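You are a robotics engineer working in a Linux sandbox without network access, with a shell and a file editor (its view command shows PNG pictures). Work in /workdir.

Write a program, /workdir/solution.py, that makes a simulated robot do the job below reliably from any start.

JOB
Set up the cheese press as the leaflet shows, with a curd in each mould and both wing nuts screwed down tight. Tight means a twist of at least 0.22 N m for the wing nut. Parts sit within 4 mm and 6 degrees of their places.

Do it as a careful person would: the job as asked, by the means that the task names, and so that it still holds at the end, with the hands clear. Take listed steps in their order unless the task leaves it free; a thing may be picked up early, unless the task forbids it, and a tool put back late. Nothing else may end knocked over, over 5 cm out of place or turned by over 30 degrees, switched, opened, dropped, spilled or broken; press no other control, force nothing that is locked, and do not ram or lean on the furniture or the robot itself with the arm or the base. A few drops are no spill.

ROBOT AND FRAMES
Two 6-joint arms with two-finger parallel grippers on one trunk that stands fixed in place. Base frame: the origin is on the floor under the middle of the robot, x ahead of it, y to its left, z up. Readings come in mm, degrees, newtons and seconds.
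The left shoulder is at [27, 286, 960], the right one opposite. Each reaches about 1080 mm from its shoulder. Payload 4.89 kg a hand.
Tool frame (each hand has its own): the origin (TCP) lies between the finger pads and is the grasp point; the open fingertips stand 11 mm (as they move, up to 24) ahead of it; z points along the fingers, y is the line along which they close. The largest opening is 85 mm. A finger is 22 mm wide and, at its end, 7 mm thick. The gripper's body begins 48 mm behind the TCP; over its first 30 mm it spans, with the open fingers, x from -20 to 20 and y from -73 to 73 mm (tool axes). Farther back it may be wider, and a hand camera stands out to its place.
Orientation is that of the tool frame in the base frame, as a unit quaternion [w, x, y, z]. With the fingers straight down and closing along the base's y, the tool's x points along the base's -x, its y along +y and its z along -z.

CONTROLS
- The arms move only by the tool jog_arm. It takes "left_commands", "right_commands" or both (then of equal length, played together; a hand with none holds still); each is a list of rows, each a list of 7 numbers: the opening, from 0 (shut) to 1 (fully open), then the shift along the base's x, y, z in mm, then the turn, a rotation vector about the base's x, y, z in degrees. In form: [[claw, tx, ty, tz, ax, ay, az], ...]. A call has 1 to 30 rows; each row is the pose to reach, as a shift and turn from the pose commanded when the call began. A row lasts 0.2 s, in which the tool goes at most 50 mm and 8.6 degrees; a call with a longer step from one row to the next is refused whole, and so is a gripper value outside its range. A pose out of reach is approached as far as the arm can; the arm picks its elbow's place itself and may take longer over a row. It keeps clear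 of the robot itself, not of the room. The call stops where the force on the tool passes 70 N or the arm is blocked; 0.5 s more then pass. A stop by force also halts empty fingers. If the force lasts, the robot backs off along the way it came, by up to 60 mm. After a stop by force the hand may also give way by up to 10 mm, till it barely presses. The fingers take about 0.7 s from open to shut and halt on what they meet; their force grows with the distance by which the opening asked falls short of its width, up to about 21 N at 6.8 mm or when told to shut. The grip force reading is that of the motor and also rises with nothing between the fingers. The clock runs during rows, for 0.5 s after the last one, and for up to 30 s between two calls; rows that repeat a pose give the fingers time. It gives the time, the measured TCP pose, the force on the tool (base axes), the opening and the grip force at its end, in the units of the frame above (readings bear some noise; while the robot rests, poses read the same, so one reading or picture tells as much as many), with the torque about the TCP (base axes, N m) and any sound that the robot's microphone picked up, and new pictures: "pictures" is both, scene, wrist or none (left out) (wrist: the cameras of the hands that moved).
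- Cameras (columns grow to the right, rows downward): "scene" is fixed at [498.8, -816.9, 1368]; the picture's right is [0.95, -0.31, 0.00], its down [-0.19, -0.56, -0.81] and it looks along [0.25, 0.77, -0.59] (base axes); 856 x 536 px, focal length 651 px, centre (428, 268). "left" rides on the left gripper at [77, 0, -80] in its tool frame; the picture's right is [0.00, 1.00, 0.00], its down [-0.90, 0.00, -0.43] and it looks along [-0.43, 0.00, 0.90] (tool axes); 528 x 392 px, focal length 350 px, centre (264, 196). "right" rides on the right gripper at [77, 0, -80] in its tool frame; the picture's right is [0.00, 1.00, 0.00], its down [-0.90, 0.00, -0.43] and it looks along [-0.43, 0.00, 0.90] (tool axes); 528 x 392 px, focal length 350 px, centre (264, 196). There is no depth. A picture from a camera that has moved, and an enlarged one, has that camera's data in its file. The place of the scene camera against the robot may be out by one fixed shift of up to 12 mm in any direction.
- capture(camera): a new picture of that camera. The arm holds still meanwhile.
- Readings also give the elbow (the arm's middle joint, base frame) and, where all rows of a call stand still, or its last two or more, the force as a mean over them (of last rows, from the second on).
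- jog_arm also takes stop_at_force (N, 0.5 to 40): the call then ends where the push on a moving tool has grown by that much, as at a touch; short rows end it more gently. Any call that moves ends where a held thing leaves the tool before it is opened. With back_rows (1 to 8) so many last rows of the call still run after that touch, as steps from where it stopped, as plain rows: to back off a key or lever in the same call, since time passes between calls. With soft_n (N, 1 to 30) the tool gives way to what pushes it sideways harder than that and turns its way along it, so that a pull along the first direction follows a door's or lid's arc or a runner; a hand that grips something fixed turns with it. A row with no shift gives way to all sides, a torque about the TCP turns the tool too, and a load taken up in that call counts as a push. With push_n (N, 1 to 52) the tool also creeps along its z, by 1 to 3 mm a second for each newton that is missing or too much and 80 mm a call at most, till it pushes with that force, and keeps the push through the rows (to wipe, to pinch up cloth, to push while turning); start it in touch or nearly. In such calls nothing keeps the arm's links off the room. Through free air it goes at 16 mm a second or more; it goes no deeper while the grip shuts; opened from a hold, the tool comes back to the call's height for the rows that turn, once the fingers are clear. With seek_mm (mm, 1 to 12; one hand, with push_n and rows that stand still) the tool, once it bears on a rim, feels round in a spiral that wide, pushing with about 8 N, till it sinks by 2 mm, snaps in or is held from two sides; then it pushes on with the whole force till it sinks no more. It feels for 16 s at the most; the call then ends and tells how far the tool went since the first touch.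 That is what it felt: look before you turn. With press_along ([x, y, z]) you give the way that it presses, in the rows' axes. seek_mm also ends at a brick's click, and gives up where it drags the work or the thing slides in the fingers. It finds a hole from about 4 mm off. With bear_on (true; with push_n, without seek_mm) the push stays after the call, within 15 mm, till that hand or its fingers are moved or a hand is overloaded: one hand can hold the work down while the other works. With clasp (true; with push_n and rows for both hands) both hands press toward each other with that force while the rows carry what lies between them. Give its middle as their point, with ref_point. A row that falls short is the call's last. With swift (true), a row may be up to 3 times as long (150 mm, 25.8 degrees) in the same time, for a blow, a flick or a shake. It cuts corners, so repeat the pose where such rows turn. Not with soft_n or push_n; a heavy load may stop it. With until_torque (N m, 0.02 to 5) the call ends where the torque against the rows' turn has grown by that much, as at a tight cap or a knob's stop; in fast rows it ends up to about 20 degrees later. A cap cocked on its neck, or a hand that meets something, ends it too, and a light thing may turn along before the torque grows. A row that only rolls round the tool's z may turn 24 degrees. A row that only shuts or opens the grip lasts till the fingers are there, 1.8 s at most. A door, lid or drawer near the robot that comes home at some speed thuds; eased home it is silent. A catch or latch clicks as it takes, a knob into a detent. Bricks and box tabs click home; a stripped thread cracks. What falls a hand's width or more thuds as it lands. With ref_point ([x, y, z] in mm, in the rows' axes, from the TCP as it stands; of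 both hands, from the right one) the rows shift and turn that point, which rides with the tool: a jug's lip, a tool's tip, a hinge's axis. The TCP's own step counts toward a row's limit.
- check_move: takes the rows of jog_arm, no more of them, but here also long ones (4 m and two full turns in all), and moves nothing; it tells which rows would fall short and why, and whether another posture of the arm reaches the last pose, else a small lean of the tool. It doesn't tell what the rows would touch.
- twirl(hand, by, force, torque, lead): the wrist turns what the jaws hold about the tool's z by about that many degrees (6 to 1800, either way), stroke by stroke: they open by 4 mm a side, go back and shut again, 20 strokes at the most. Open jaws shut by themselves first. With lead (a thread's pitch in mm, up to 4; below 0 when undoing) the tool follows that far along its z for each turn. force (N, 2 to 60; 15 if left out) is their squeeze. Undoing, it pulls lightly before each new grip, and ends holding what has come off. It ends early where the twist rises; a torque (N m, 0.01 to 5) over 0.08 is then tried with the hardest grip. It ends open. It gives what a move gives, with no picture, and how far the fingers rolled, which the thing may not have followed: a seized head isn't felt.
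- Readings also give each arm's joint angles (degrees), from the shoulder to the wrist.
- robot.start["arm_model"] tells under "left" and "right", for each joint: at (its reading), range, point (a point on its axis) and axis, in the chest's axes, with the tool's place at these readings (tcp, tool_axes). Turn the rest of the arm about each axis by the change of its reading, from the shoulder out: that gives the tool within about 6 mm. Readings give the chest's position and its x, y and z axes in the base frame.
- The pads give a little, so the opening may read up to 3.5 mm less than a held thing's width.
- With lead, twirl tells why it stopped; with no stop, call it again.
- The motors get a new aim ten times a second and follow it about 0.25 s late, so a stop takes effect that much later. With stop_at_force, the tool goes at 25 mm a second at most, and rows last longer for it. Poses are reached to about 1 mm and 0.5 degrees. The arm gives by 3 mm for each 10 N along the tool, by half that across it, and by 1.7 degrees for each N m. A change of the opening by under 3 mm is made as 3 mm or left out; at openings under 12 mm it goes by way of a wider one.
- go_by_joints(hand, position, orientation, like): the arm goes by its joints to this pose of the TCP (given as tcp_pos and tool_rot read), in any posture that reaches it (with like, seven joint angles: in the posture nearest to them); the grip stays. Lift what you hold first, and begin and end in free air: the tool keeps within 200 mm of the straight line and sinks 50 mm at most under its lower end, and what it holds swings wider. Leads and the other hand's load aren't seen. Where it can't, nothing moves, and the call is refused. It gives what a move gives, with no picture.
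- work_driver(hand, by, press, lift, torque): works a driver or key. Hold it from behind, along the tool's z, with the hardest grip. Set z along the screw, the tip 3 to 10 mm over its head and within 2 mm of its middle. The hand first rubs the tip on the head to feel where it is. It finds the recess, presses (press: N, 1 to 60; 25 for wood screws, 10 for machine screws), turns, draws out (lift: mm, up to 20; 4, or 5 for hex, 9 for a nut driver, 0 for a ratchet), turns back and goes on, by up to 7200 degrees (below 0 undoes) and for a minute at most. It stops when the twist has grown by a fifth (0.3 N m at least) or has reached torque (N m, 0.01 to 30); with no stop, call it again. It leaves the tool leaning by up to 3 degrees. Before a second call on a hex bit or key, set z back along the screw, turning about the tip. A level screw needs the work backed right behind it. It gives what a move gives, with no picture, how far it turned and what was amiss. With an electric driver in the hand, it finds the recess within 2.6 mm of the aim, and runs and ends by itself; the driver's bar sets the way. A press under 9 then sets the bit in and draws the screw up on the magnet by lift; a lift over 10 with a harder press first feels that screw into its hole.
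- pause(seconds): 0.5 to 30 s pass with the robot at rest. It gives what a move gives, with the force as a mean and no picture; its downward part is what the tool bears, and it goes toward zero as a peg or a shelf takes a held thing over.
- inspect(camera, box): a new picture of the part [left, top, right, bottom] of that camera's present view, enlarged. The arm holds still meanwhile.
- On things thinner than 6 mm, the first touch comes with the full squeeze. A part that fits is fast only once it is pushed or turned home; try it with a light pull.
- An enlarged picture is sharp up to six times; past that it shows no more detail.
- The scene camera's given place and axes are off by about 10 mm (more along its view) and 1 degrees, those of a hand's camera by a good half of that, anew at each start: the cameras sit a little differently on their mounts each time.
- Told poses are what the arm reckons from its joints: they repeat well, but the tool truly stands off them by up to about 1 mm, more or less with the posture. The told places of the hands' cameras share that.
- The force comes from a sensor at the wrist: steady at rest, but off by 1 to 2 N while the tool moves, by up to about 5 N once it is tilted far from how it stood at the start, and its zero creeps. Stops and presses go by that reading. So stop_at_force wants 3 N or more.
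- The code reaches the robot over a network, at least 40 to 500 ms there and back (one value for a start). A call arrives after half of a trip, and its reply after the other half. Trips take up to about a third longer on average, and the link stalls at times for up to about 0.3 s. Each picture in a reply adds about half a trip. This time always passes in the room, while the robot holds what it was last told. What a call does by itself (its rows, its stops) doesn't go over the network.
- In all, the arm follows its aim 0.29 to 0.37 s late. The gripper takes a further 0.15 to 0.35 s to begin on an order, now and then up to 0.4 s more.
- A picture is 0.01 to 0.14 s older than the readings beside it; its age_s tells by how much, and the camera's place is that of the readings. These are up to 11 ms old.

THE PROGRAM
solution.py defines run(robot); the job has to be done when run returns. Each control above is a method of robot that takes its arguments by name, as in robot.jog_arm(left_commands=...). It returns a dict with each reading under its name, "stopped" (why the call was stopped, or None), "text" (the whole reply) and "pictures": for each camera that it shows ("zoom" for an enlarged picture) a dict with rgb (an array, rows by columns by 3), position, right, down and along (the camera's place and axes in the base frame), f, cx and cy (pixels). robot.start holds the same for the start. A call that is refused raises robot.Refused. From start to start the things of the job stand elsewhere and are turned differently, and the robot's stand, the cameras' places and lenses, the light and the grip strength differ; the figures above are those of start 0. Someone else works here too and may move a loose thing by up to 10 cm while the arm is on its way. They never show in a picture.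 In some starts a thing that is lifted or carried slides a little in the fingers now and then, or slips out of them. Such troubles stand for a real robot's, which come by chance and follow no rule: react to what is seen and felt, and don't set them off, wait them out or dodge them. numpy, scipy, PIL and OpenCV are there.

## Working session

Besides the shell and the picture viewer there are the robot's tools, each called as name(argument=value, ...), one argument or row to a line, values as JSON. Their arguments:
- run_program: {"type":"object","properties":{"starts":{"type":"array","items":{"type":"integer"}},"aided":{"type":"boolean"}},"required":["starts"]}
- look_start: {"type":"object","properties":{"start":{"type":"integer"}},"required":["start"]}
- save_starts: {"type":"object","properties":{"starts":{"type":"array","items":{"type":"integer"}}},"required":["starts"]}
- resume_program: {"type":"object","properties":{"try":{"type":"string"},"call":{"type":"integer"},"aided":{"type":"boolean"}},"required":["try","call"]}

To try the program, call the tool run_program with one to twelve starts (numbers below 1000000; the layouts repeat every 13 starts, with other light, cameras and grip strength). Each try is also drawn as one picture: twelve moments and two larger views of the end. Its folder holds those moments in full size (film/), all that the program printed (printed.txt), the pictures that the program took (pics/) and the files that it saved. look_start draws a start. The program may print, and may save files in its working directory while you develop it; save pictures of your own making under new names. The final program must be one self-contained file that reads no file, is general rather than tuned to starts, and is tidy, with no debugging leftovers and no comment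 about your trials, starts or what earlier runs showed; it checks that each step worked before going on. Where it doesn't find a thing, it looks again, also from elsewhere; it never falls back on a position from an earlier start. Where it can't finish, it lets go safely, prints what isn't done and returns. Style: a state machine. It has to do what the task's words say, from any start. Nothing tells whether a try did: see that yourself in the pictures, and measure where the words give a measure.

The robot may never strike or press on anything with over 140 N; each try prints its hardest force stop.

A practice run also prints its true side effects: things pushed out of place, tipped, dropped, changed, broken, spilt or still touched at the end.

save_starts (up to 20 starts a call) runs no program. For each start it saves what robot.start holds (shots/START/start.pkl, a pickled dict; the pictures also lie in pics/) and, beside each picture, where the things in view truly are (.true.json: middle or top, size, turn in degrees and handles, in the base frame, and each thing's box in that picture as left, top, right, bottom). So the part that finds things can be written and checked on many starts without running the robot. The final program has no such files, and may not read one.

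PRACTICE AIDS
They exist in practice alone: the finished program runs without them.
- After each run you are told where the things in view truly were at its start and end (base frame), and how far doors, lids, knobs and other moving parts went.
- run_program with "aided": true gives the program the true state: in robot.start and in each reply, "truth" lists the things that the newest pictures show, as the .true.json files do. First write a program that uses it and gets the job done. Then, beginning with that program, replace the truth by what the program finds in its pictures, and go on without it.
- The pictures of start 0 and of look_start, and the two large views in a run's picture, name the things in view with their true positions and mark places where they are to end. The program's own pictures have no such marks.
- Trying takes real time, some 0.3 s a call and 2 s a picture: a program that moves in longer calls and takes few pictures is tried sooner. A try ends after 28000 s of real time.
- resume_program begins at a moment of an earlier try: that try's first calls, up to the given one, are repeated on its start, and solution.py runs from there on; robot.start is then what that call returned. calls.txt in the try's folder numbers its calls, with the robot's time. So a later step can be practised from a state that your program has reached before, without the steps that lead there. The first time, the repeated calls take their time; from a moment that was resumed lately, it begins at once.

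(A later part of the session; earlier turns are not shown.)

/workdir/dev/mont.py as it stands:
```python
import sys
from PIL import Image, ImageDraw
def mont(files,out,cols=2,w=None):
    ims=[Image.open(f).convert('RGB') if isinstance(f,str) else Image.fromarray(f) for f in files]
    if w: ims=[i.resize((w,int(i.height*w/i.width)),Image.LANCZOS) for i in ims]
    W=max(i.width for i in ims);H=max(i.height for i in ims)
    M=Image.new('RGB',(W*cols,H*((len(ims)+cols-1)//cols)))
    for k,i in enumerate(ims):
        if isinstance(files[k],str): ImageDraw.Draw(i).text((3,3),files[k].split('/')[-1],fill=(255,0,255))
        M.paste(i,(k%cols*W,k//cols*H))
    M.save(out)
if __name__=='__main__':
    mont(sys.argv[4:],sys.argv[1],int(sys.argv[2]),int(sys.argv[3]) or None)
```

run_program(
  starts=[47,49,50,51,52,53,54,55,56,57],
  aided=true,
)

```text
start 47: the program ran to its end; ended at 1357 s after 620 calls; force stops 0; side effects: none; picture: runs/034_start47/film.png
truly, at the start (base frame, mm): cheese press base middle [821.0, -1.0, 839.0], turned 3.0 degrees; whey pan middle [900.0, 202.0, 750.0], turned -90.0 degrees; cheese mould middle [651.0, 40.0, 771.0], turned -136.0 degrees; fresh curd middle [785.0, 131.0, 766.0], turned 92.0 degrees; press follower middle [733.0, 341.0, 761.0], turned -124.0 degrees; press spring middle [967.0, -324.0, 740.0], turned -89.0 degrees; cheese mould middle [671.0, 129.0, 771.0], turned 53.0 degrees; fresh curd middle [655.0, 215.0, 766.0], turned -43.0 degrees; press follower middle [912.0, 318.0, 761.0], turned 151.0 degrees; press spring middle [762.0, -293.0, 757.0], turned -55.0 degrees; wooden press bar middle [812.0, -272.0, 758.0], turned -90.0 degrees; red top bar middle [892.0, -272.0,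 757.0], turned -90.0 degrees; wing nut middle [684.0, -348.0, 751.0], turned -31.0 degrees; wing nut middle [670.0, -272.0, 751.0], turned -82.0 degrees; blue work board middle [794.0, -17.0, 740.0], turned -90.0 degrees
truly, at the end (base frame, mm): cheese press base middle [737.0, -79.0, 839.0], turned -123.0 degrees; whey pan middle [737.0, -79.0, 778.0], turned -123.0 degrees; cheese mould middle [720.0, -104.0, 803.0], turned -66.0 degrees; press follower middle [720.0, -105.0, 841.0], turned -112.0 degrees; press spring middle [688.0, -153.0, 889.0], turned -24.0 degrees; cheese mould middle [755.0, -53.0, 803.0], turned -25.0 degrees; press follower middle [756.0, -53.0, 841.0], turned -77.0 degrees; wooden press bar middle [737.0, -79.0, 867.0], turned -124.0 degrees; red top bar middle [737.0, -80.0, 910.0], turned -123.0 degrees; wing nut middle [687.0, -155.0, 927.0], turned 44.0 degrees; wing nut middle [786.0, -4.0, 928.0], turned 164.0 degrees
placed 13 tight 2 troubles 0 reviews 0 losses 0 drags 0 failed 0 handlings 20 real 2233

start 49: the program ran to its end; ended at 2135 s after 1048 calls; force stops 0; side effects: none; picture: runs/034_start49/film.png
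truly, at the start (base frame, mm): cheese press base middle [827.0, 36.0, 839.0], turned 19.0 degrees; whey pan middle [908.0, 425.0, 748.0], turned 92.0 degrees; cheese mould middle [737.0, 380.0, 771.0], turned -94.0 degrees; fresh curd middle [799.0, 203.0, 766.0], turned 124.0 degrees; press follower middle [705.0, 308.0, 761.0], turned 86.0 degrees; press spring middle [818.0, -268.0, 757.0], turned 151.0 degrees; cheese mould middle [717.0, 209.0, 771.0], turned -109.0 degrees; fresh curd middle [801.0, 276.0, 766.0], turned -145.0 degrees; press follower middle [986.0, 423.0, 756.0], turned 98.0 degrees; press spring middle [908.0, -290.0, 757.0], turned 180.0 degrees; wooden press bar middle [865.0, -215.0, 758.0], turned -90.0 degrees; red top bar middle [945.0, -215.0, 757.0], turned -90.0 degrees; wing nut middle [726.0, -209.0, 751.0], turned 121.0 degrees; wing nut middle [740.0, -296.0, 751.0], turned 56.0 degrees; blue work board middle [845.0, 40.0, 740.0], turned -90.0 degrees
truly, at the end (base frame, mm): cheese press base middle [744.0, -19.0, 839.0], turned -90.0 degrees; whey pan middle [744.0, -19.0, 778.0], turned 90.0 degrees; cheese mould middle [745.0, 13.0, 803.0], turned 146.0 degrees; press follower middle [745.0, -51.0, 841.0], turned -63.0 degrees; press spring middle [745.0, 71.0, 889.0], turned 102.0 degrees; cheese mould middle [744.0, -51.0, 803.0], turned -117.0 degrees; press follower middle [745.0, 13.0, 841.0], turned 52.0 degrees; press spring middle [745.0, -107.0, 889.0], turned -48.0 degrees; wooden press bar middle [745.0, -17.0, 867.0], turned 90.0 degrees; red top bar middle [746.0, -18.0, 910.0], turned -90.0 degrees; wing nut middle [744.0, 71.0, 928.0], turned 171.0 degrees; wing nut middle [745.0, -109.0, 927.0],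 turned 56.0 degrees
placed 13 tight 2 troubles 3 reviews 5 losses 10 drags 1 failed 1 handlings 35 real 2948

start 50: the program ran to its end; ended at 1680 s after 679 calls; force stops 0; side effects: none; picture: runs/034_start50/film.png
truly, at the start (base frame, mm): cheese press base middle [792.0, -68.0, 839.0], turned -90.0 degrees; whey pan middle [915.0, 84.0, 750.0], turned 75.0 degrees; cheese mould middle [648.0, 150.0, 771.0], turned -173.0 degrees; fresh curd middle [692.0, 37.0, 766.0], turned 94.0 degrees; press follower middle [688.0, 263.0, 761.0], turned -163.0 degrees; press spring middle [768.0, -259.0, 757.0], turned -37.0 degrees; cheese mould middle [766.0, 248.0, 771.0], turned 130.0 degrees; fresh curd middle [677.0, -37.0, 766.0], turned -142.0 degrees; press follower middle [858.0, 344.0, 749.0], turned 89.0 degrees; press spring middle [714.0, -399.0, 757.0], turned -90.0 degrees; wooden press bar middle [813.0, -323.0, 758.0], turned -90.0 degrees; red top bar middle [893.0, -322.0, 757.0], turned -90.0 degrees; wing nut middle [958.0, -293.0, 739.0], turned 162.0 degrees; wing nut middle [711.0, -347.0, 751.0], turned -64.0 degrees; blue work board middle [792.0, -68.0, 740.0], turned -90.0 degrees
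truly, at the end (base frame, mm): cheese press base middle [792.0, -68.0, 839.0], turned -90.0 degrees; whey pan middle [791.0, -68.0, 778.0], turned 90.0 degrees; cheese mould middle [791.0, -98.0, 803.0], turned 158.0 degrees; fresh curd middle [791.0, -35.0, 798.0], turned -125.0 degrees; press follower middle [791.0, -98.0, 841.0], turned -58.0 degrees; press spring middle [792.0, 21.0, 889.0], turned 126.0 degrees; cheese mould middle [791.0, -36.0, 803.0], turned -110.0 degrees; press follower middle [792.0, -36.0, 841.0], turned 120.0 degrees; press spring middle [792.0, -156.0, 889.0], turned 132.0 degrees; wooden press bar middle [792.0, -68.0, 867.0], turned 90.0 degrees; red top bar middle [792.0, -67.0, 910.0], turned 90.0 degrees; wing nut middle [973.0, -275.0, 738.0], turned 155.0 degrees; wing nut middle [708.0, -351.0, 750.0], turned -63.0 degrees
placed 11 tight 0 troubles 0 reviews 0 losses 0 drags 25 failed 0 handlings 37 real 1720

start 51: the program ran to its end; ended at 1633 s after 631 calls; force stops 0; side effects: none; picture: runs/034_start51/film.png
truly, at the start (base frame, mm): cheese press base middle [812.0, -106.0, 839.0], turned 178.0 degrees; whey pan middle [920.0, 83.0, 750.0], turned 92.0 degrees; cheese mould middle [633.0, 198.0, 755.0], turned 94.0 degrees; fresh curd middle [834.0, 47.0, 766.0], turned 27.0 degrees; press follower middle [699.0, 39.0, 761.0], turned -162.0 degrees; press spring middle [817.0, -285.0, 757.0], turned 96.0 degrees; cheese mould middle [821.0, 215.0, 771.0], turned -51.0 degrees; fresh curd middle [811.0, 339.0, 751.0], turned 2.0 degrees; press follower middle [950.0, 263.0, 761.0], turned 81.0 degrees; press spring middle [747.0, -328.0, 757.0], turned -120.0 degrees; wooden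 press bar middle [875.0, -333.0, 758.0], turned -88.0 degrees; red top bar middle [955.0, -331.0, 757.0], turned -88.0 degrees; wing nut middle [807.0, -329.0, 751.0], turned -177.0 degrees; wing nut middle [800.0, -371.0, 751.0], turned 38.0 degrees
truly, at the end (base frame, mm): cheese press base middle [751.0, -130.0, 839.0], turned 94.0 degrees; whey pan middle [751.0, -131.0, 778.0], turned 94.0 degrees; cheese mould middle [749.0, -100.0, 803.0], turned -134.0 degrees; press follower middle [754.0, -163.0, 841.0], turned -22.0 degrees; cheese mould middle [754.0, -163.0, 803.0], turned -33.0 degrees; press follower middle [749.0, -100.0, 841.0], turned 159.0 degrees; press spring middle [756.0, -219.0, 889.0], turned 137.0 degrees; wooden press bar middle [751.0, -130.0, 867.0], turned -87.0 degrees; red top bar middle [750.0, -131.0, 910.0], turned 94.0 degrees; wing nut middle [745.0, -40.0, 927.0], turned -70.0 degrees; wing nut middle [757.0, -220.0, 928.0], turned -31.0 degrees
placed 13 tight 2 troubles 0 reviews 0 losses 1 drags 0 failed 0 handlings 22 real 2484

start 52: the program ran to its end; ended at 1315 s after 571 calls; force stops 0; side effects: none; picture: runs/034_start52/film.png
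truly, at the start (base frame, mm): cheese press base middle [823.0, -83.0, 839.0], turned -164.0 degrees; whey pan middle [896.0, 125.0, 750.0], turned -88.0 degrees; cheese mould middle [696.0, 168.0, 771.0], turned 144.0 degrees; fresh curd middle [703.0, 61.0, 766.0], turned 173.0 degrees; press follower middle [780.0, 248.0, 761.0], turned 16.0 degrees; press spring middle [702.0, -288.0, 757.0], turned 72.0 degrees; cheese mould middle [806.0, 131.0, 771.0], turned 131.0 degrees; fresh curd middle [710.0, 252.0, 766.0], turned 100.0 degrees; press follower middle [906.0, 273.0, 761.0], turned 161.0 degrees; press spring middle [950.0, -280.0, 757.0], turned 129.0 degrees; wooden press bar middle [826.0, -352.0, 758.0], turned -88.0 degrees; red top bar middle [906.0, -349.0, 757.0], turned -88.0 degrees; wing nut middle [690.0, -407.0, 751.0], turned 97.0 degrees; wing nut middle [753.0, -380.0, 751.0], turned -142.0 degrees; blue work board middle [798.0, -98.0, 740.0], turned -88.0 degrees
truly, at the end (base frame, mm): cheese press base middle [759.0, -109.0, 839.0], turned 62.0 degrees; whey pan middle [760.0, -109.0, 778.0], turned -118.0 degrees; cheese mould middle [774.0, -82.0, 803.0], turned -154.0 degrees; press follower middle [745.0, -138.0, 841.0], turned -88.0 degrees; press spring middle [800.0, -31.0, 889.0], turned -151.0 degrees; cheese mould middle [745.0, -137.0, 803.0], turned -1.0 degrees; press follower middle [773.0, -83.0, 841.0], turned -17.0 degrees; press spring middle [716.0, -186.0, 889.0], turned -80.0 degrees; wooden press bar middle [758.0, -109.0, 867.0], turned 61.0 degrees; red top bar middle [758.0, -108.0, 910.0], turned 61.0 degrees; wing nut middle [716.0, -188.0, 928.0], turned -133.0 degrees; wing nut middle [802.0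, -30.0, 928.0], turned -111.0 degrees
placed 13 tight 2 troubles 0 reviews 0 losses 0 drags 0 failed 0 handlings 18 real 2117

start 53: the program ran to its end; ended at 1301 s after 599 calls; force stops 0; side effects: none; picture: runs/034_start53/film.png
truly, at the start (base frame, mm): cheese press base middle [867.0, -133.0, 839.0], turned -16.0 degrees; whey pan middle [1022.0, 151.0, 750.0], turned -59.0 degrees; cheese mould middle [886.0, 104.0, 771.0], turned -88.0 degrees; fresh curd middle [821.0, 5.0, 766.0], turned 28.0 degrees; press follower middle [756.0, 178.0, 761.0], turned 179.0 degrees; press spring middle [868.0, -441.0, 757.0], turned 79.0 degrees; cheese mould middle [793.0, 279.0, 766.0], turned 109.0 degrees; fresh curd middle [870.0, 225.0, 766.0], turned -71.0 degrees; press follower middle [962.0, 279.0, 755.0], turned 89.0 degrees; press spring middle [774.0, -291.0, 757.0], turned -128.0 degrees; wooden press bar middle [915.0, -365.0, 758.0], turned -90.0 degrees; red top bar middle [995.0, -365.0, 757.0], turned -90.0 degrees; wing nut middle [782.0, -416.0, 751.0], turned -118.0 degrees; wing nut middle [815.0, -329.0, 751.0], turned -85.0 degrees
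truly, at the end (base frame, mm): cheese press base middle [786.0, -77.0, 839.0], turned 89.0 degrees; whey pan middle [786.0, -77.0, 778.0], turned -90.0 degrees; cheese mould middle [786.0, -110.0, 803.0], turned -134.0 degrees; press follower middle [786.0, -110.0, 841.0], turned 76.0 degrees; press spring middle [783.0, -166.0, 889.0], turned 31.0 degrees; cheese mould middle [785.0, -46.0, 803.0], turned 62.0 degrees; press follower middle [784.0, -47.0, 841.0], turned 73.0 degrees; press spring middle [787.0, 11.0, 889.0], turned 80.0 degrees; wooden press bar middle [785.0, -77.0, 867.0], turned 89.0 degrees; red top bar middle [785.0, -77.0, 910.0], turned 89.0 degrees; wing nut middle [784.0, -167.0, 928.0], turned -155.0 degrees; wing nut middle [787.0, 13.0, 928.0], turned -115.0 degrees
placed 13 tight 2 troubles 0 reviews 0 losses 1 drags 0 failed 0 handlings 19 real 2049

start 54: the program ran to its end; ended at 1132 s after 552 calls; force stops 0; side effects: none; picture: runs/034_start54/film.png
truly, at the start (base frame, mm): cheese press base middle [777.0, 43.0, 839.0], turned -148.0 degrees; whey pan middle [951.0, 321.0, 749.0], turned 166.0 degrees; cheese mould middle [809.0, 221.0, 771.0], turned -89.0 degrees; fresh curd middle [690.0, 204.0, 766.0], turned 165.0 degrees; press follower middle [716.0, 374.0, 761.0], turned 101.0 degrees; press spring middle [672.0, -115.0, 757.0], turned -102.0 degrees; cheese mould middle [731.0, 297.0, 771.0], turned -68.0 degrees; fresh curd middle [652.0, 353.0, 766.0], turned -81.0 degrees; press follower middle [851.0, 429.0, 756.0], turned 52.0 degrees; press spring middle [710.0, -205.0, 757.0], turned -68.0 degrees; wooden press bar middle [820.0, -209.0, 758.0], turned -89.0 degrees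; red top bar middle [900.0, -208.0, 757.0], turned -89.0 degrees; wing nut middle [756.0, -213.0, 751.0], turned -99.0 degrees; wing nut middle [676.0, -280.0, 751.0], turned -166.0 degrees; blue work board middle [797.0, 45.0, 740.0], turned -89.0 degrees
truly, at the end (base frame, mm): cheese press base middle [761.0, 35.0, 839.0], turned 122.0 degrees; whey pan middle [761.0, 36.0, 778.0], turned -57.0 degrees; cheese mould middle [778.0, 9.0, 803.0], turned 138.0 degrees; press follower middle [779.0, 9.0, 841.0], turned -107.0 degrees; press spring middle [714.0, 110.0, 888.0], turned 64.0 degrees; cheese mould middle [744.0, 63.0, 803.0], turned -141.0 degrees; press follower middle [745.0, 63.0, 841.0], turned -122.0 degrees; press spring middle [808.0, -39.0, 889.0], turned 129.0 degrees; wooden press bar middle [762.0, 36.0, 867.0], turned 122.0 degrees; red top bar middle [760.0, 35.0, 910.0], turned 123.0 degrees; wing nut middle [809.0, -41.0, 928.0], turned -108.0 degrees; wing nut middle [713.0, 112.0, 927.0], turned -52.0 degrees
placed 13 tight 2 troubles 0 reviews 0 losses 0 drags 0 failed 0 handlings 17 real 2079

start 55: the program ran to its end; ended at 1261 s after 584 calls; force stops 0; side effects: none; picture: runs/034_start55/film.png
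truly, at the start (base frame, mm): cheese press base middle [836.0, 60.0, 839.0], turned -173.0 degrees; whey pan middle [950.0, 260.0, 750.0], turned -90.0 degrees; cheese mould middle [738.0, 397.0, 771.0], turned 116.0 degrees; fresh curd middle [770.0, 205.0, 766.0], turned -90.0 degrees; press follower middle [810.0, 425.0, 756.0], turned -90.0 degrees; press spring middle [757.0, -273.0, 757.0], turned 21.0 degrees; cheese mould middle [635.0, 304.0, 755.0], turned -89.0 degrees; fresh curd middle [845.0, 219.0, 766.0], turned -10.0 degrees; press follower middle [1007.0, 408.0, 757.0], turned -163.0 degrees; press spring middle [993.0, -145.0, 757.0], turned 90.0 degrees; wooden press bar middle [865.0, -215.0, 758.0], turned -90.0 degrees; red top bar middle [945.0, -215.0, 757.0], turned -90.0 degrees; wing nut middle [718.0, -109.0, 751.0], turned -159.0 degrees; wing nut middle [726.0, -174.0, 751.0], turned -125.0 degrees
truly, at the end (base frame, mm): cheese press base middle [802.0, 9.0, 839.0], turned 120.0 degrees; whey pan middle [801.0, 10.0, 778.0], turned -61.0 degrees; cheese mould middle [816.0, -18.0, 803.0], turned 101.0 degrees; press follower middle [816.0, -17.0, 841.0], turned 150.0 degrees; press spring middle [757.0, 88.0, 888.0], turned -146.0 degrees; cheese mould middle [786.0, 38.0, 803.0], turned 55.0 degrees; press follower middle [786.0, 38.0, 841.0], turned -167.0 degrees; press spring middle [846.0, -67.0, 889.0], turned 91.0 degrees; wooden press bar middle [802.0, 10.0, 867.0], turned 119.0 degrees; red top bar middle [801.0, 9.0, 910.0], turned 120.0 degrees; wing nut middle [846.0, -69.0, 928.0], turned -63.0 degrees; wing nut middle [757.0, 88.0, 927.0], turned 13.0 degrees
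placed 13 tight 2 troubles 0 reviews 0 losses 0 drags 0 failed 0 handlings 19 real 2147

start 56: the program ran to its end; ended at 1340 s after 604 calls; force stops 0; side effects: none; picture: runs/034_start56/film.png
truly, at the start (base frame, mm): cheese press base middle [847.0, 2.0, 839.0], turned 180.0 degrees; whey pan middle [990.0, 345.0, 750.0], turned -37.0 degrees; cheese mould middle [703.0, 119.0, 771.0], turned 18.0 degrees; fresh curd middle [770.0, 155.0, 766.0], turned -90.0 degrees; press follower middle [682.0, 215.0, 756.0], turned -66.0 degrees; press spring middle [806.0, -247.0, 757.0], turned 154.0 degrees; cheese mould middle [730.0, 336.0, 771.0], turned 38.0 degrees; fresh curd middle [852.0, 261.0, 766.0], turned -5.0 degrees; press follower middle [879.0, 352.0, 761.0], turned 149.0 degrees; press spring middle [1021.0, -193.0, 740.0], turned 90.0 degrees; wooden press bar middle [865.0, -265.0, 758.0], turned -90.0 degrees; red top bar middle [945.0, -265.0, 757.0], turned -90.0 degrees; wing nut middle [777.0, -191.0, 751.0], turned 57.0 degrees; wing nut middle [727.0, -276.0, 751.0], turned -67.0 degrees
truly, at the end (base frame, mm): cheese press base middle [759.0, -41.0, 839.0], turned 92.0 degrees; whey pan middle [759.0, -41.0, 778.0], turned 92.0 degrees; cheese mould middle [761.0, -74.0, 803.0], turned -130.0 degrees; press follower middle [759.0, -9.0, 841.0], turned -105.0 degrees; press spring middle [755.0, 48.0, 889.0], turned -34.0 degrees; cheese mould middle [758.0, -9.0, 803.0], turned 9.0 degrees; press follower middle [761.0, -74.0, 841.0], turned -14.0 degrees; wooden press bar middle [759.0, -41.0, 867.0], turned -88.0 degrees; red top bar middle [758.0, -41.0, 910.0], turned 92.0 degrees; wing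 nut middle [756.0, 49.0, 927.0], turned 87.0 degrees; wing nut middle [762.0, -131.0, 928.0], turned 10.0 degrees
placed 13 tight 2 troubles 0 reviews 0 losses 0 drags 0 failed 0 handlings 20 real 2151

start 57: the program ran to its end; ended at 1498 s after 596 calls; force stops 0; side effects: none; picture: runs/034_start57/film.png
truly, at the start (base frame, mm): cheese press base middle [731.0, -3.0, 839.0], turned -8.0 degrees; whey pan middle [927.0, 149.0, 750.0], turned -63.0 degrees; cheese mould middle [585.0, 177.0, 755.0], turned -89.0 degrees; fresh curd middle [720.0, 155.0, 766.0], turned -90.0 degrees; press follower middle [792.0, 169.0, 761.0], turned 159.0 degrees; press spring middle [735.0, -160.0, 757.0], turned -54.0 degrees; cheese mould middle [686.0, 305.0, 771.0], turned -177.0 degrees; fresh curd middle [720.0, 235.0, 766.0], turned -90.0 degrees; press follower middle [829.0, 404.0, 749.0], turned -143.0 degrees; press spring middle [672.0, -200.0, 757.0], turned -76.0 degrees; wooden press bar middle [815.0, -265.0, 758.0], turned -90.0 degrees; red top bar middle [895.0, -265.0, 757.0], turned -90.0 degrees; wing nut middle [955.0, -184.0, 740.0], turned -176.0 degrees; wing nut middle [743.0, -226.0, 751.0], turned -49.0 degrees
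truly, at the end (base frame, mm): cheese press base middle [716.0, -11.0, 839.0], turned 90.0 degrees; whey pan middle [716.0, -11.0, 778.0], turned -90.0 degrees; cheese mould middle [716.0, 21.0, 803.0], turned -117.0 degrees; press follower middle [716.0, -42.0, 841.0], turned -5.0 degrees; cheese mould middle [716.0, -42.0, 803.0], turned 168.0 degrees; press follower middle [715.0, 20.0, 841.0], turned 156.0 degrees; wooden press bar middle [716.0, -11.0, 867.0], turned 90.0 degrees; red top bar middle [715.0, -11.0, 910.0], turned -90.0 degrees; wing nut middle [716.0, 79.0, 928.0], turned 85.0 degrees; wing nut middle [716.0, -101.0, 928.0], turned 23.0 degrees
placed 13 tight 2 troubles 0 reviews 0 losses 0 drags 1 failed 0 handlings 19 real 2434
```

```bash
cd /workdir/runs; grep -n 'LOCATE wing' 034_start50/log.txt | head -3; awk -F'[[ ]' '$2>=315 && $2<=420' 034_start50/log.txt | cut -c1-175 | head -120
```

```text
235:[269 640s] LOCATE wing nut [ 959.1 -293.   738.2]
245:[285 687s] LOCATE wing nut [ 711.9 -347.   750.8]
258:[301 731s] LOCATE wing nut [ 968.3 -279.8  737.9]
[317 773s]    search wing nut 1 T 2s [('0.71', [969.0, -280.0, 738.0], 120)]
[317 773s] LOCATE wing nut [ 968.6 -279.7  738. ]
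[321 782s]    fit#116 wing nut 0.76/0.78 moved [ 0.2  0.2 -0. ] 0.3 tilt 120.1 z 2.1 ERR [ 0.9 -0.5 -0. ] tilt 120
[321 782s]    pin#117 wing nut 0.76/0.78 moved [ 0.2  0.2 -0. ] 0.3 tilt 120.1 z 2.1 ERR [ 0.9 -0.5 -0. ] tilt 120
[321 782s] TAKE wing nut [ 968.9 -279.5  738. ]
[321 782s] DRAG wing nut [ 968.9 -279.5  738. ]
[321 782s]    grasp right lean 10 cost 3.2 [ 985.2 -282.2  754.7] 42.5 56.5 wing tips release lean 40 [ 678.9 -256.3  768.5]
[321 782s]    grasp right lean 10 cost 3.1 [ 982.7 -285.5  754.7] 42.5 56.5 wing tips release lean 40 [ 678.9 -256.3  768.5]
[321 782s]    grasp right lean 10 cost 3.4 [ 986.8 -278.4  754.7] 42.5 56.5 wing tips release lean 40 [ 678.9 -256.3  768.5]
[323 791s]    feel left None [-1.2 -0.3  1.2]
[324 794s]    feel left 7.2 [-0.5  0.2  2.3]
[326 798s] LOOK_NEARBY wing nut [ 988.2 -284.7  738. ]
[333 814s]    search wing nut 1 T 2s [('0.70', [969.0, -280.0, 738.0], 120)]
[333 814s] LOCATE wing nut [ 968.8 -279.6  738.1]
[337 823s]    fit#118 wing nut 0.76/0.78 moved [ 0.1  0.2 -0.2] 0.4 tilt 120.0 z 2.0 ERR [ 0.9 -0.4 -0.1] tilt 120
[337 823s]    pin#119 wing nut 0.76/0.78 moved [ 0.1  0.2 -0.2] 0.4 tilt 120.0 z 2.0 ERR [ 0.9 -0.4 -0.1] tilt 120
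[337 823s] TAKE wing nut [ 968.9 -279.4  737.9]
[337 823s] DRAG wing nut [ 968.9 -279.4  737.9]
[337 823s]    grasp right lean 10 cost 3.3 [ 985.2 -282.1  754.7] 42.5 56.5 wing tips release lean 40 [ 678.9 -256.3  768.6]
[337 823s]    grasp right lean 10 cost 3.5 [ 986.8 -278.3  754.7] 42.5 56.5 wing tips release lean 40 [ 678.9 -256.3  768.6]
[337 823s]    grasp right lean 10 cost 3.1 [ 982.7 -285.4  754.7] 42.5 56.5 wing tips release lean 40 [ 678.9 -256.3  768.6]
[337 823s]    grasp right lean 10 cost 3.5 [ 987.4 -274.1  754.7] 42.5 56.5 wing tips release lean 40 [ 678.9 -256.3  768.6]
[339 833s]    feel left None [-0.6  0.1  1.7]
[340 836s]    feel left 7.8 [-0.4 -0.3  2.1]
[342 840s] LOOK_NEARBY wing nut [ 988.9 -279.4  737.9]
[349 855s]    search wing nut 1 T 2s [('0.71', [969.0, -280.0, 738.0], 120)]
[349 855s] LOCATE wing nut [ 968.7 -279.5  737.9]
[353 864s]    fit#120 wing nut 0.75/0.78 moved [ 0.3  0.1 -0.2] 0.3 tilt 119.9 z 1.9 ERR [ 1.  -0.4 -0.3] tilt 120
[353 864s]    pin#121 wing nut 0.75/0.78 moved [ 0.3  0.1 -0.2] 0.3 tilt 119.9 z 1.9 ERR [ 1.  -0.4 -0.3] tilt 120
[353 864s] TAKE wing nut [ 969.  -279.4  737.7]
[353 864s] DRAG wing nut [ 969.  -279.4  737.7]
[353 864s]    grasp right lean 10 cost 3.4 [ 986.  -280.7  754.7] 42.5 56.5 wing tips release lean 40 [ 677.7 -256.1  769.4]
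[355 872s]    feel left None [-0.5 -0.4  1.2]
[356 875s]    feel left 7.3 [-0.9 -0.4  1.5]
[358 879s] LOOK_NEARBY wing nut [ 986.3 -289.4  737.7]
[365 895s]    search wing nut 1 T 2s [('0.70', [969.0, -279.0, 738.0], 120)]
[365 895s] LOCATE wing nut [ 969.1 -278.8  737.9]
[369 903s]    fit#122 wing nut 0.77/0.79 moved [0.4 0.2 0.7] 0.2 tilt 119.8 z 2.7 ERR [ 0.5 -0.6  0.6] tilt 120
[369 903s]    pin#123 wing nut 0.77/0.79 moved [0.4 0.2 0.7] 0.2 tilt 119.8 z 2.7 ERR [ 0.5 -0.6  0.6] tilt 120
[369 903s] TAKE wing nut [ 969.5 -278.6  738.6]
[369 903s] DRAG wing nut [ 969.5 -278.6  738.6]
[369 903s]    grasp right lean 20 cost 2.5 [ 985.4 -282.4  755.5] 42.5 56.5 wing tips release lean 50 [ 679.9 -256.4  768.1]
[369 903s]    grasp right lean 15 cost 2.4 [ 982.5 -286.5  755.2] 42.5 56.5 wing tips release lean 45 [ 680.5 -256.5  767.4]
[371 911s]    feel left None [-0.5 -0.4  1.9]
[372 914s]    feel left 6.8 [-0.6 -0.8  2.4]
[374 918s] LOOK_NEARBY wing nut [ 983.6 -292.8  738.6]
[381 934s]    search wing nut 1 T 2s [('0.70', [970.0, -278.0, 738.0], 120)]
[381 934s] LOCATE wing nut [ 969.5 -278.4  738. ]
[385 943s]    fit#124 wing nut 0.81/0.83 moved [ 0.2 -0.   0.4] 0.9 tilt 120.0 z 2.5 ERR [ 0.7 -0.4  0.4] tilt 120
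[385 943s]    pin#125 wing nut 0.81/0.83 moved [ 0.2 -0.   0.4] 0.9 tilt 120.0 z 2.5 ERR [ 0.7 -0.4  0.4] tilt 120
[385 943s] TAKE wing nut [ 969.7 -278.4  738.4]
[385 943s] DRAG wing nut [ 969.7 -278.4  738.4]
[385 943s]    grasp right lean 20 cost 2.5 [ 985.5 -282.2  755.5] 42.5 56.5 wing tips release lean 50 [ 680.1 -256.5  768.3]
[385 943s]    grasp right lean 15 cost 2.5 [ 983.3 -285.   755.2] 42.5 56.5 wing tips release lean 45 [ 679.4 -256.4  768.3]
[385 943s]    grasp right lean 20 cost 2.5 [ 987.1 -278.3  755.5] 42.5 56.5 wing tips release lean 50 [ 680.1 -256.5  768.3]
[387 952s]    feel left None [-0.7 -0.2  0.9]
[388 955s]    feel left 6.7 [-3.4 -0.2  5.7]
[390 959s] LOOK_NEARBY wing nut [ 989.  -283.6  738.4]
[397 975s]    search wing nut 1 T 2s [('0.73', [971.0, -278.0, 738.0], 120)]
[397 975s] LOCATE wing nut [ 970.9 -278.1  737.9]
[401 983s]    fit#126 wing nut 0.78/0.79 moved [-0.1  0.4  0.7] 0.4 tilt 119.8 z 2.7 ERR [0.8 0.2 0.6] tilt 120
[401 983s]    pin#127 wing nut 0.78/0.79 moved [-0.1  0.4  0.7] 0.4 tilt 119.8 z 2.7 ERR [0.8 0.2 0.6] tilt 120
[401 983s] TAKE wing nut [ 970.8 -277.8  738.6]
[401 983s] DRAG wing nut [ 970.8 -277.8  738.6]
[401 983s]    grasp right lean 15 cost 2.4 [ 983.8 -285.6  755.2] 42.5 56.5 wing tips release lean 45 [ 680.5 -256.6  767.4]
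[401 983s]    grasp right lean 20 cost 2.5 [ 986.7 -281.5  755.5] 42.5 56.5 wing tips release lean 50 [ 679.9 -256.5  768.1]
[401 983s]    grasp right lean 20 cost 2.6 [ 988.3 -277.7  755.5] 42.5 56.5 wing tips release lean 50 [ 679.9 -256.5  768.1]
[401 983s]    grasp right lean 20 cost 2.6 [ 988.9 -273.5  755.5] 42.5 56.5 wing tips release lean 50 [ 679.9 -256.5  768.1]
[403 993s]    feel left None [-0.7 -0.4  1.2]
[404 996s]    feel left 6.8 [-1.  -1.1  2.3]
[406 1000s] LOOK_NEARBY wing nut [ 990.8 -277.8  738.6]
[413 1015s]    search wing nut 1 T 2s [('0.73', [971.0, -278.0, 738.0], 120)]
[413 1015s] LOCATE wing nut [ 970.9 -278.2  738. ]
[417 1024s]    fit#128 wing nut 0.76/0.78 moved [0.2 0.2 0.1] 0.1 tilt 120.0 z 2.3 ERR [ 1.  -0.1  0.1] tilt 120
[417 1024s]    pin#129 wing nut 0.76/0.78 moved [0.2 0.2 0.1] 0.1 tilt 120.0 z 2.3 ERR [ 1.  -0.1  0.1] tilt 120
[417 1024s] TAKE wing nut [ 971.  -278.1  738.1]
[417 1024s] DRAG wing nut [ 971.  -278.1  738.1]
[417 1024s]    grasp right lean 15 cost 2.7 [ 984.6 -284.6  755.2] 42.5 56.5 wing tips release lean 45 [ 679.5 -256.4  768.5]
[419 1032s]    feel left None [-0.9  0.   0.9]
[420 1035s]    feel left 7.2 [-0.6 -0.4  1.1]
```

```bash
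cd /workdir/runs; sed -n 235,272p 034_start50/log.txt | cut -c1-175; ls 034_start50/st | sort -n | tr '\n' ' '; python3 ../dev/mont.py /tmp/m.png 4 320 034_start50/ov/10[89].jpg 034_start50/ov/11[0-7].jpg; sed -n 322,327p 034_start50/calls.txt | cut -c1-200
```

```text
[269 640s] LOCATE wing nut [ 959.1 -293.   738.2]
[273 652s]    fit#108 wing nut 0.82/0.83 moved [-0.3 -0.7  1. ] 0.7 tilt 89.7 z -2.6 ERR [ 0.8 -0.7  0.2] tilt 89
[273 652s]    pin#109 wing nut 0.82/0.83 moved [-0.3 -0.7  1. ] 0.7 tilt 89.7 z -2.6 ERR [ 0.8 -0.7  0.2] tilt 89
[273 652s] TAKE wing nut [ 958.8 -293.7  739.2]
[273 652s] DRAG wing nut [ 958.8 -293.7  739.2]
[273 652s]    grasp right lean 11 cost 5.2 [ 959.4 -297.6  761.2] 24.0 38.0 3 release lean 8 [ 677.7 -253.4  774.1]
[275 664s]    feel left None [-0.5  0.   0.7]
[276 667s]    feel left 6.7 [0.3 0.2 1.4]
[278 671s] LOOK_NEARBY wing nut [ 976.1 -303.7  739.2]
[285 687s]    search wing nut 1 T 2s [('0.70', [968.0, -280.0, 738.0], 121)]
[285 687s] LOCATE wing nut [ 711.9 -347.   750.8]
[289 697s]    fit#110 wing nut 0.77/0.79 moved [ 1.5 -2.8  0.7] 19.7 tilt 90.0 z 9.7 ERR [0.5 0.2 0.5] tilt 90
[289 697s]    pin#111 wing nut 0.77/0.79 moved [ 1.5 -2.8  0.7] 19.7 tilt 90.0 z 9.7 ERR [0.5 0.2 0.5] tilt 90
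[289 697s] TAKE wing nut [ 713.5 -349.8  751.5]
[289 697s]    grasp right lean 1 cost 4.0 [ 708.7 -340.2  773.7] 24.0 38.0 3 release lean 2 [ 689.4 -336.3  774.2]
[289 697s]    grasp right lean 25 cost 3.3 [ 701.3 -353.5  767.7] 42.5 56.5 wing tips release lean 63 [ 702.6 -359.3  765.3]
[289 697s] TIP_OVER wing nut [ 713.5 -349.8  751.5]
[291 710s]    fit#112 wing nut 0.80/0.82 moved [ 0.3 -0.1  0.4] 1.1 tilt 91.0 z 10.3 ERR [0.8 0.1 0.9] tilt 90
[291 710s]    fit#113 wing nut 0.76/0.78 moved [ 0.1 -0.1 -0. ] 0.7 tilt 90.5 z 9.8 ERR [0.5 0.1 0.5] tilt 90
[293 715s]    feel left None [-0.5  0.6  1.2]
[294 718s]    feel left 1.5 [0.1 0.3 0.2]
[295 720s] LOOK_NEARBY wing nut [ 708.5 -350.1  749.7]
[301 731s]    search wing nut 1 T 2s [('0.72', [709.0, -351.0, 750.0], 121)]
[301 731s] LOCATE wing nut [ 968.3 -279.8  737.9]
[305 741s]    fit#114 wing nut 0.76/0.78 moved [0.2 0.1 0.1] 0.7 tilt 120.1 z 2.1 ERR [ 0.5 -0.8 -0. ] tilt 120
[305 741s]    pin#115 wing nut 0.76/0.78 moved [0.2 0.1 0.1] 0.7 tilt 120.1 z 2.1 ERR [ 0.5 -0.8 -0. ] tilt 120
[305 741s] TAKE wing nut [ 968.5 -279.8  738. ]
[305 741s] DRAG wing nut [ 968.5 -279.8  738. ]
[305 741s]    grasp right lean 10 cost 3.2 [ 984.8 -282.5  754.7] 42.5 56.5 wing tips release lean 40 [ 678.9 -256.3  768.5]
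[305 741s]    grasp right lean 10 cost 3.3 [ 986.4 -278.6  754.7] 42.5 56.5 wing tips release lean 40 [ 678.9 -256.3  768.5]
[307 750s]    feel left None [-0.5 -0.4  1.5]
[308 753s]    feel left 7.4 [ 0.  -0.2  2.2]
[310 757s] LOOK_NEARBY wing nut [ 987.8 -284.9  738. ]
[317 773s]    search wing nut 1 T 2s [('0.71', [969.0, -280.0, 738.0], 120)]
[317 773s] LOCATE wing nut [ 968.6 -279.7  738. ]
[321 782s]    fit#116 wing nut 0.76/0.78 moved [ 0.2  0.2 -0. ] 0.3 tilt 120.1 z 2.1 ERR [ 0.9 -0.5 -0. ] tilt 120
[321 782s]    pin#117 wing nut 0.76/0.78 moved [ 0.2  0.2 -0. ] 0.3 tilt 120.1 z 2.1 ERR [ 0.9 -0.5 -0. ] tilt 120
[321 782s] TAKE wing nut [ 968.9 -279.5  738. ]
34.pkl 59.pkl 80.pkl 99.pkl 119.pkl 143.pkl 162.pkl 181.pkl 207.pkl 226.pkl 244.pkl 269.pkl 285.pkl 301.pkl 317.pkl 333.pkl 349.pkl 365.pkl 381.pkl 397.pkl 413.pkl 429.pkl 445.pkl 461.pkl 477.pkl 493.pkl 509.pkl 525.pkl 541.pkl 557.pkl 573.pkl 589.pkl 605.pkl 621.pkl 637.pkl 653.pkl 669.pkl 322 787.2 s jog_arm
323 791.0 s jog_arm
324 793.9 s jog_arm
325 796.5 s jog_arm
326 798.0 s jog_arm
327 799.8 s jog_arm
```

View /tmp/m.png

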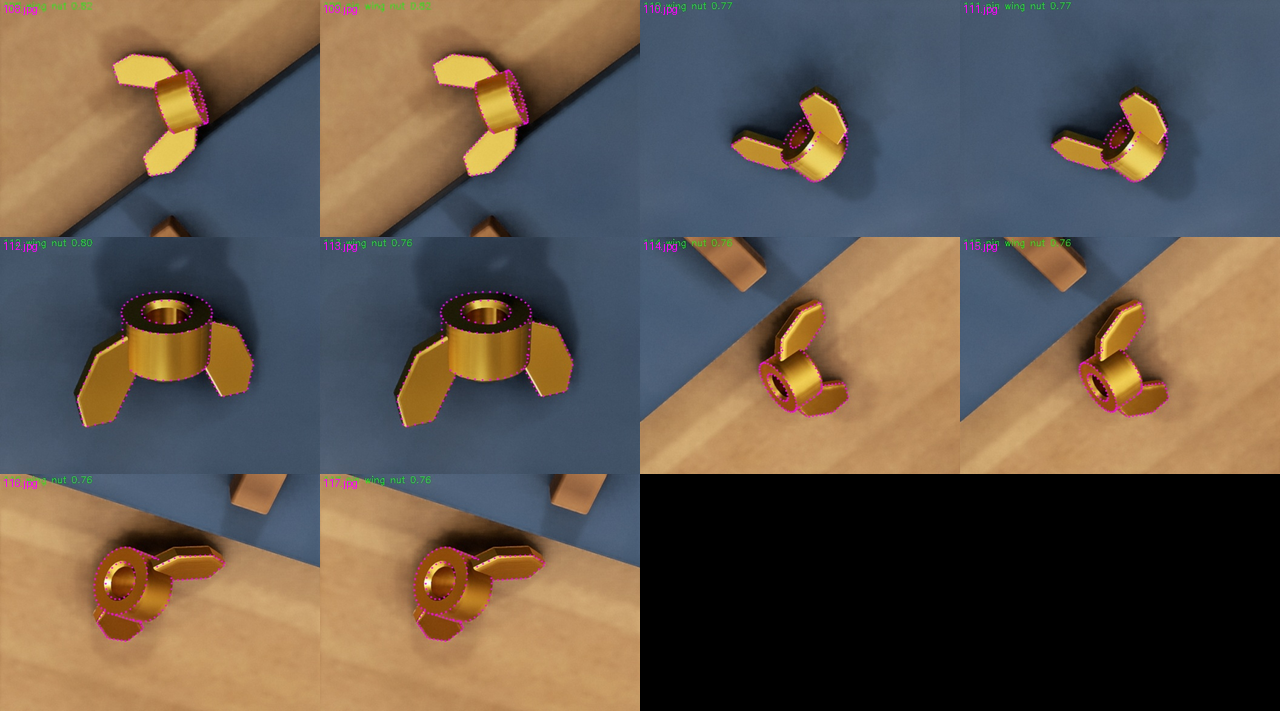

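```bash
cd /workdir/runs; for f in 02[4-9]_*/log.txt 03[2-4]_*/log.txt; do grep -A14 -m2 ' DRAG ' $f | grep -E 'DRAG|LOOK_NEARBY|search' | cut -c1-110 | sed "s|^|${f:0:11} |"; done | head -70
```

```text
024_start16 [467 930s] DRAG wing nut [ 695.  -287.5  748.1]
024_start16 [472 943s] LOOK_NEARBY wing nut [ 670.8 -281.   748.1]
024_start16 [479 958s]    search wing nut 1 T 2s [('0.75', [671.0, -282.0, 740.0], 90)]
024_start21 [312 707s] DRAG wooden bar [715.  -64.8 778.6]
024_start21 [346 766s]    search base 1  7s [('0.63', [755.0, -97.0, 839.0], 0)]
024_start21 [346 766s]    search red bar 1  1s [('0.78', [892.0, -272.0, 756.0], 0)]
024_start21 [346 766s]    search wooden bar 1  3s [('0.43', [962.0, 132.0, 747.0], 0)]
024_start21 [346 766s]    search wing nut 2  2s [('0.64', [669.0, -268.0, 751.0], 90), ('0.59', [681.0, -346.0, 750.0], 88
024_start21 [346 766s]    search spring 2  2s [('0.66', [762.0, -293.0, 756.0], 0), ('0.48', [965.0, -323.0, 739.0], 88)]
024_start21 [422 966s] DRAG wooden bar [709.3 -77.5 779.1]
024_start24 [229 523s] DRAG wing nut [ 957.7 -293.7  739.3]
024_start24 [234 538s] LOOK_NEARBY wing nut [ 975.4 -311.4  739.3]
024_start24 [241 554s]    search wing nut 1 T 4s [('0.69', [975.0, -311.0, 739.0], 90)]
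025_start18 [336 795s] DRAG wing nut [ 956.  -185.4  738.1]
025_start18 [341 808s] LOOK_NEARBY wing nut [ 977.6 -172.9  738.1]
025_start18 [347 821s]    search wing nut 1 T 2s [('0.77', [977.0, -174.0, 738.0], 91)]
026_start26 [349 766s] DRAG spring [ 963.8 -202.9  739.9]
026_start26 [355 778s] LOOK_NEARBY spring [ 970.2 -178.8  739.9]
026_start26 [362 792s]    search spring 1 T 1s [('0.59', [970.0, -181.0, 738.0], 91)]
026_start26 [366 799s] DRAG spring [ 969.5 -179.1  739.1]
026_start26 [372 811s] LOOK_NEARBY spring [ 969.5 -154.1  739.1]
026_start26 [379 825s]    search spring 1 T 1s [('0.58', [971.0, -171.0, 738.0], 88)]
026_start26 [383 833s] DRAG spring [ 971.5 -170.7  738.1]
026_start26 [389 844s] LOOK_NEARBY spring [ 971.5 -195.7  738.1]
026_start26 [396 859s]    search spring 1 T 1s [('0.55', [979.0, -184.0, 739.0], 91)]
026_start26 [400 867s] LOOK_NEARBY spring [ 978.8 -183.7  739. ]
026_start31 [289 592s] DRAG wing nut [ 955.4 -184.7  740.1]
026_start31 [295 604s] LOOK_NEARBY wing nut [ 977.1 -172.2  740.1]
026_start31 [301 616s]    search wing nut 1 T 2s [('0.75', [977.0, -173.0, 740.0], 90)]
026_start32 [328 689s] DRAG wing nut [1007.5 -285.1  742.3]
026_start32 [332 698s] LOOK_NEARBY wing nut [1007.5 -285.1  742.3]
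026_start32 [339 713s]    search wing nut 1 T 2s [('0.71', [1008.0, -285.0, 742.0], 0)]
026_start32 [341 718s] DRAG wing nut [1007.6 -285.1  741.6]
026_start32 [345 727s] LOOK_NEARBY wing nut [1007.6 -285.1  741.6]
026_start32 [352 742s]    search wing nut 1 T 2s [('0.69', [1008.0, -285.0, 742.0], 0)]
026_start32 [354 747s] DRAG wing nut [1007.4 -285.   741.8]
026_start32 [358 757s] LOOK_NEARBY wing nut [1007.4 -285.   741.8]
026_start32 [365 772s]    search wing nut 1 T 3s [('0.70', [1008.0, -285.0, 742.0], 0)]
026_start32 [367 776s] DRAG wing nut [1007.6 -285.   741.7]
028_start26 [349 753s] DRAG spring [ 963.7 -202.7  739.6]
028_start26 [354 770s] LOOK_NEARBY spring [ 978.  -255.9  739.6]
028_start26 [361 784s]    search spring 1 T 1s [('0.64', [973.0, -222.0, 739.0], 90)]
029_start32 [364 806s] DRAG wing nut [1005.9 -302.3  740. ]
029_start32 [369 821s] LOOK_NEARBY wing nut [1030.7 -327.1  740. ]
029_start32 [376 837s]    search wing nut 1 T 3s [('0.73', [1031.0, -325.0, 739.0], 89)]
029_start37 [318 738s] DRAG wing nut [ 958.3 -293.8  739.6]
029_start37 [324 756s] LOOK_NEARBY wing nut [ 975.6 -303.8  739.6]
029_start37 [331 772s]    search wing nut 1 T 3s [('0.70', [975.0, -303.0, 739.0], 90)]
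029_start44 [458 1180s] DRAG wing nut [ 955.6 -184.4  739.1]
029_start44 [464 1199s] LOOK_NEARBY wing nut [ 980.4 -159.7  739.1]
029_start44 [471 1215s]    search wing nut 1 T 2s [('0.75', [981.0, -162.0, 738.0], 91)]
029_start44 [554 1412s] DRAG wing nut [1016.4 -201.2  737.4]
029_start44 [558 1426s] LOOK_NEARBY wing nut [1016.4 -201.2  737.4]
029_start44 [564 1438s]    search wing nut 1 T 3s [('0.74', [1016.0, -201.0, 737.0], 120)]
029_start44 [568 1450s] DRAG wing nut [1016.2 -201.1  737.3]
029_start44 [572 1466s] LOOK_NEARBY wing nut [1016.2 -201.1  737.3]
032_start44 [394 1037s] DRAG wing nut [ 955.6 -184.6  739.6]
032_start44 [399 1058s] LOOK_NEARBY wing nut [ 980.4 -159.9  739.6]
032_start44 [405 1070s]    search wing nut 1 T 2s [('0.70', [969.0, -172.0, 739.0], 90)]
034_start49 [794 1626s] DRAG wing nut [ 692.7 -297.8  747.7]
034_start49 [799 1641s] LOOK_NEARBY wing nut [ 657.7 -297.8  747.7]
034_start49 [806 1656s]    search wing nut 1 T 1s [('0.72', [680.0, -293.0, 739.0], 90)]
034_start50 [273 652s] DRAG wing nut [ 958.8 -293.7  739.2]
034_start50 [278 671s] LOOK_NEARBY wing nut [ 976.1 -303.7  739.2]
034_start50 [285 687s]    search wing nut 1 T 2s [('0.70', [968.0, -280.0, 738.0], 121)]
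034_start50 [305 741s] DRAG wing nut [ 968.5 -279.8  738. ]
034_start50 [310 757s] LOOK_NEARBY wing nut [ 987.8 -284.9  738. ]
034_start50 [317 773s]    search wing nut 1 T 2s [('0.71', [969.0, -280.0, 738.0], 120)]
034_start50 [321 782s] DRAG wing nut [ 968.9 -279.5  738. ]
034_start57 [331 872s] DRAG wing nut [ 955.7 -185.6  739.3]
```

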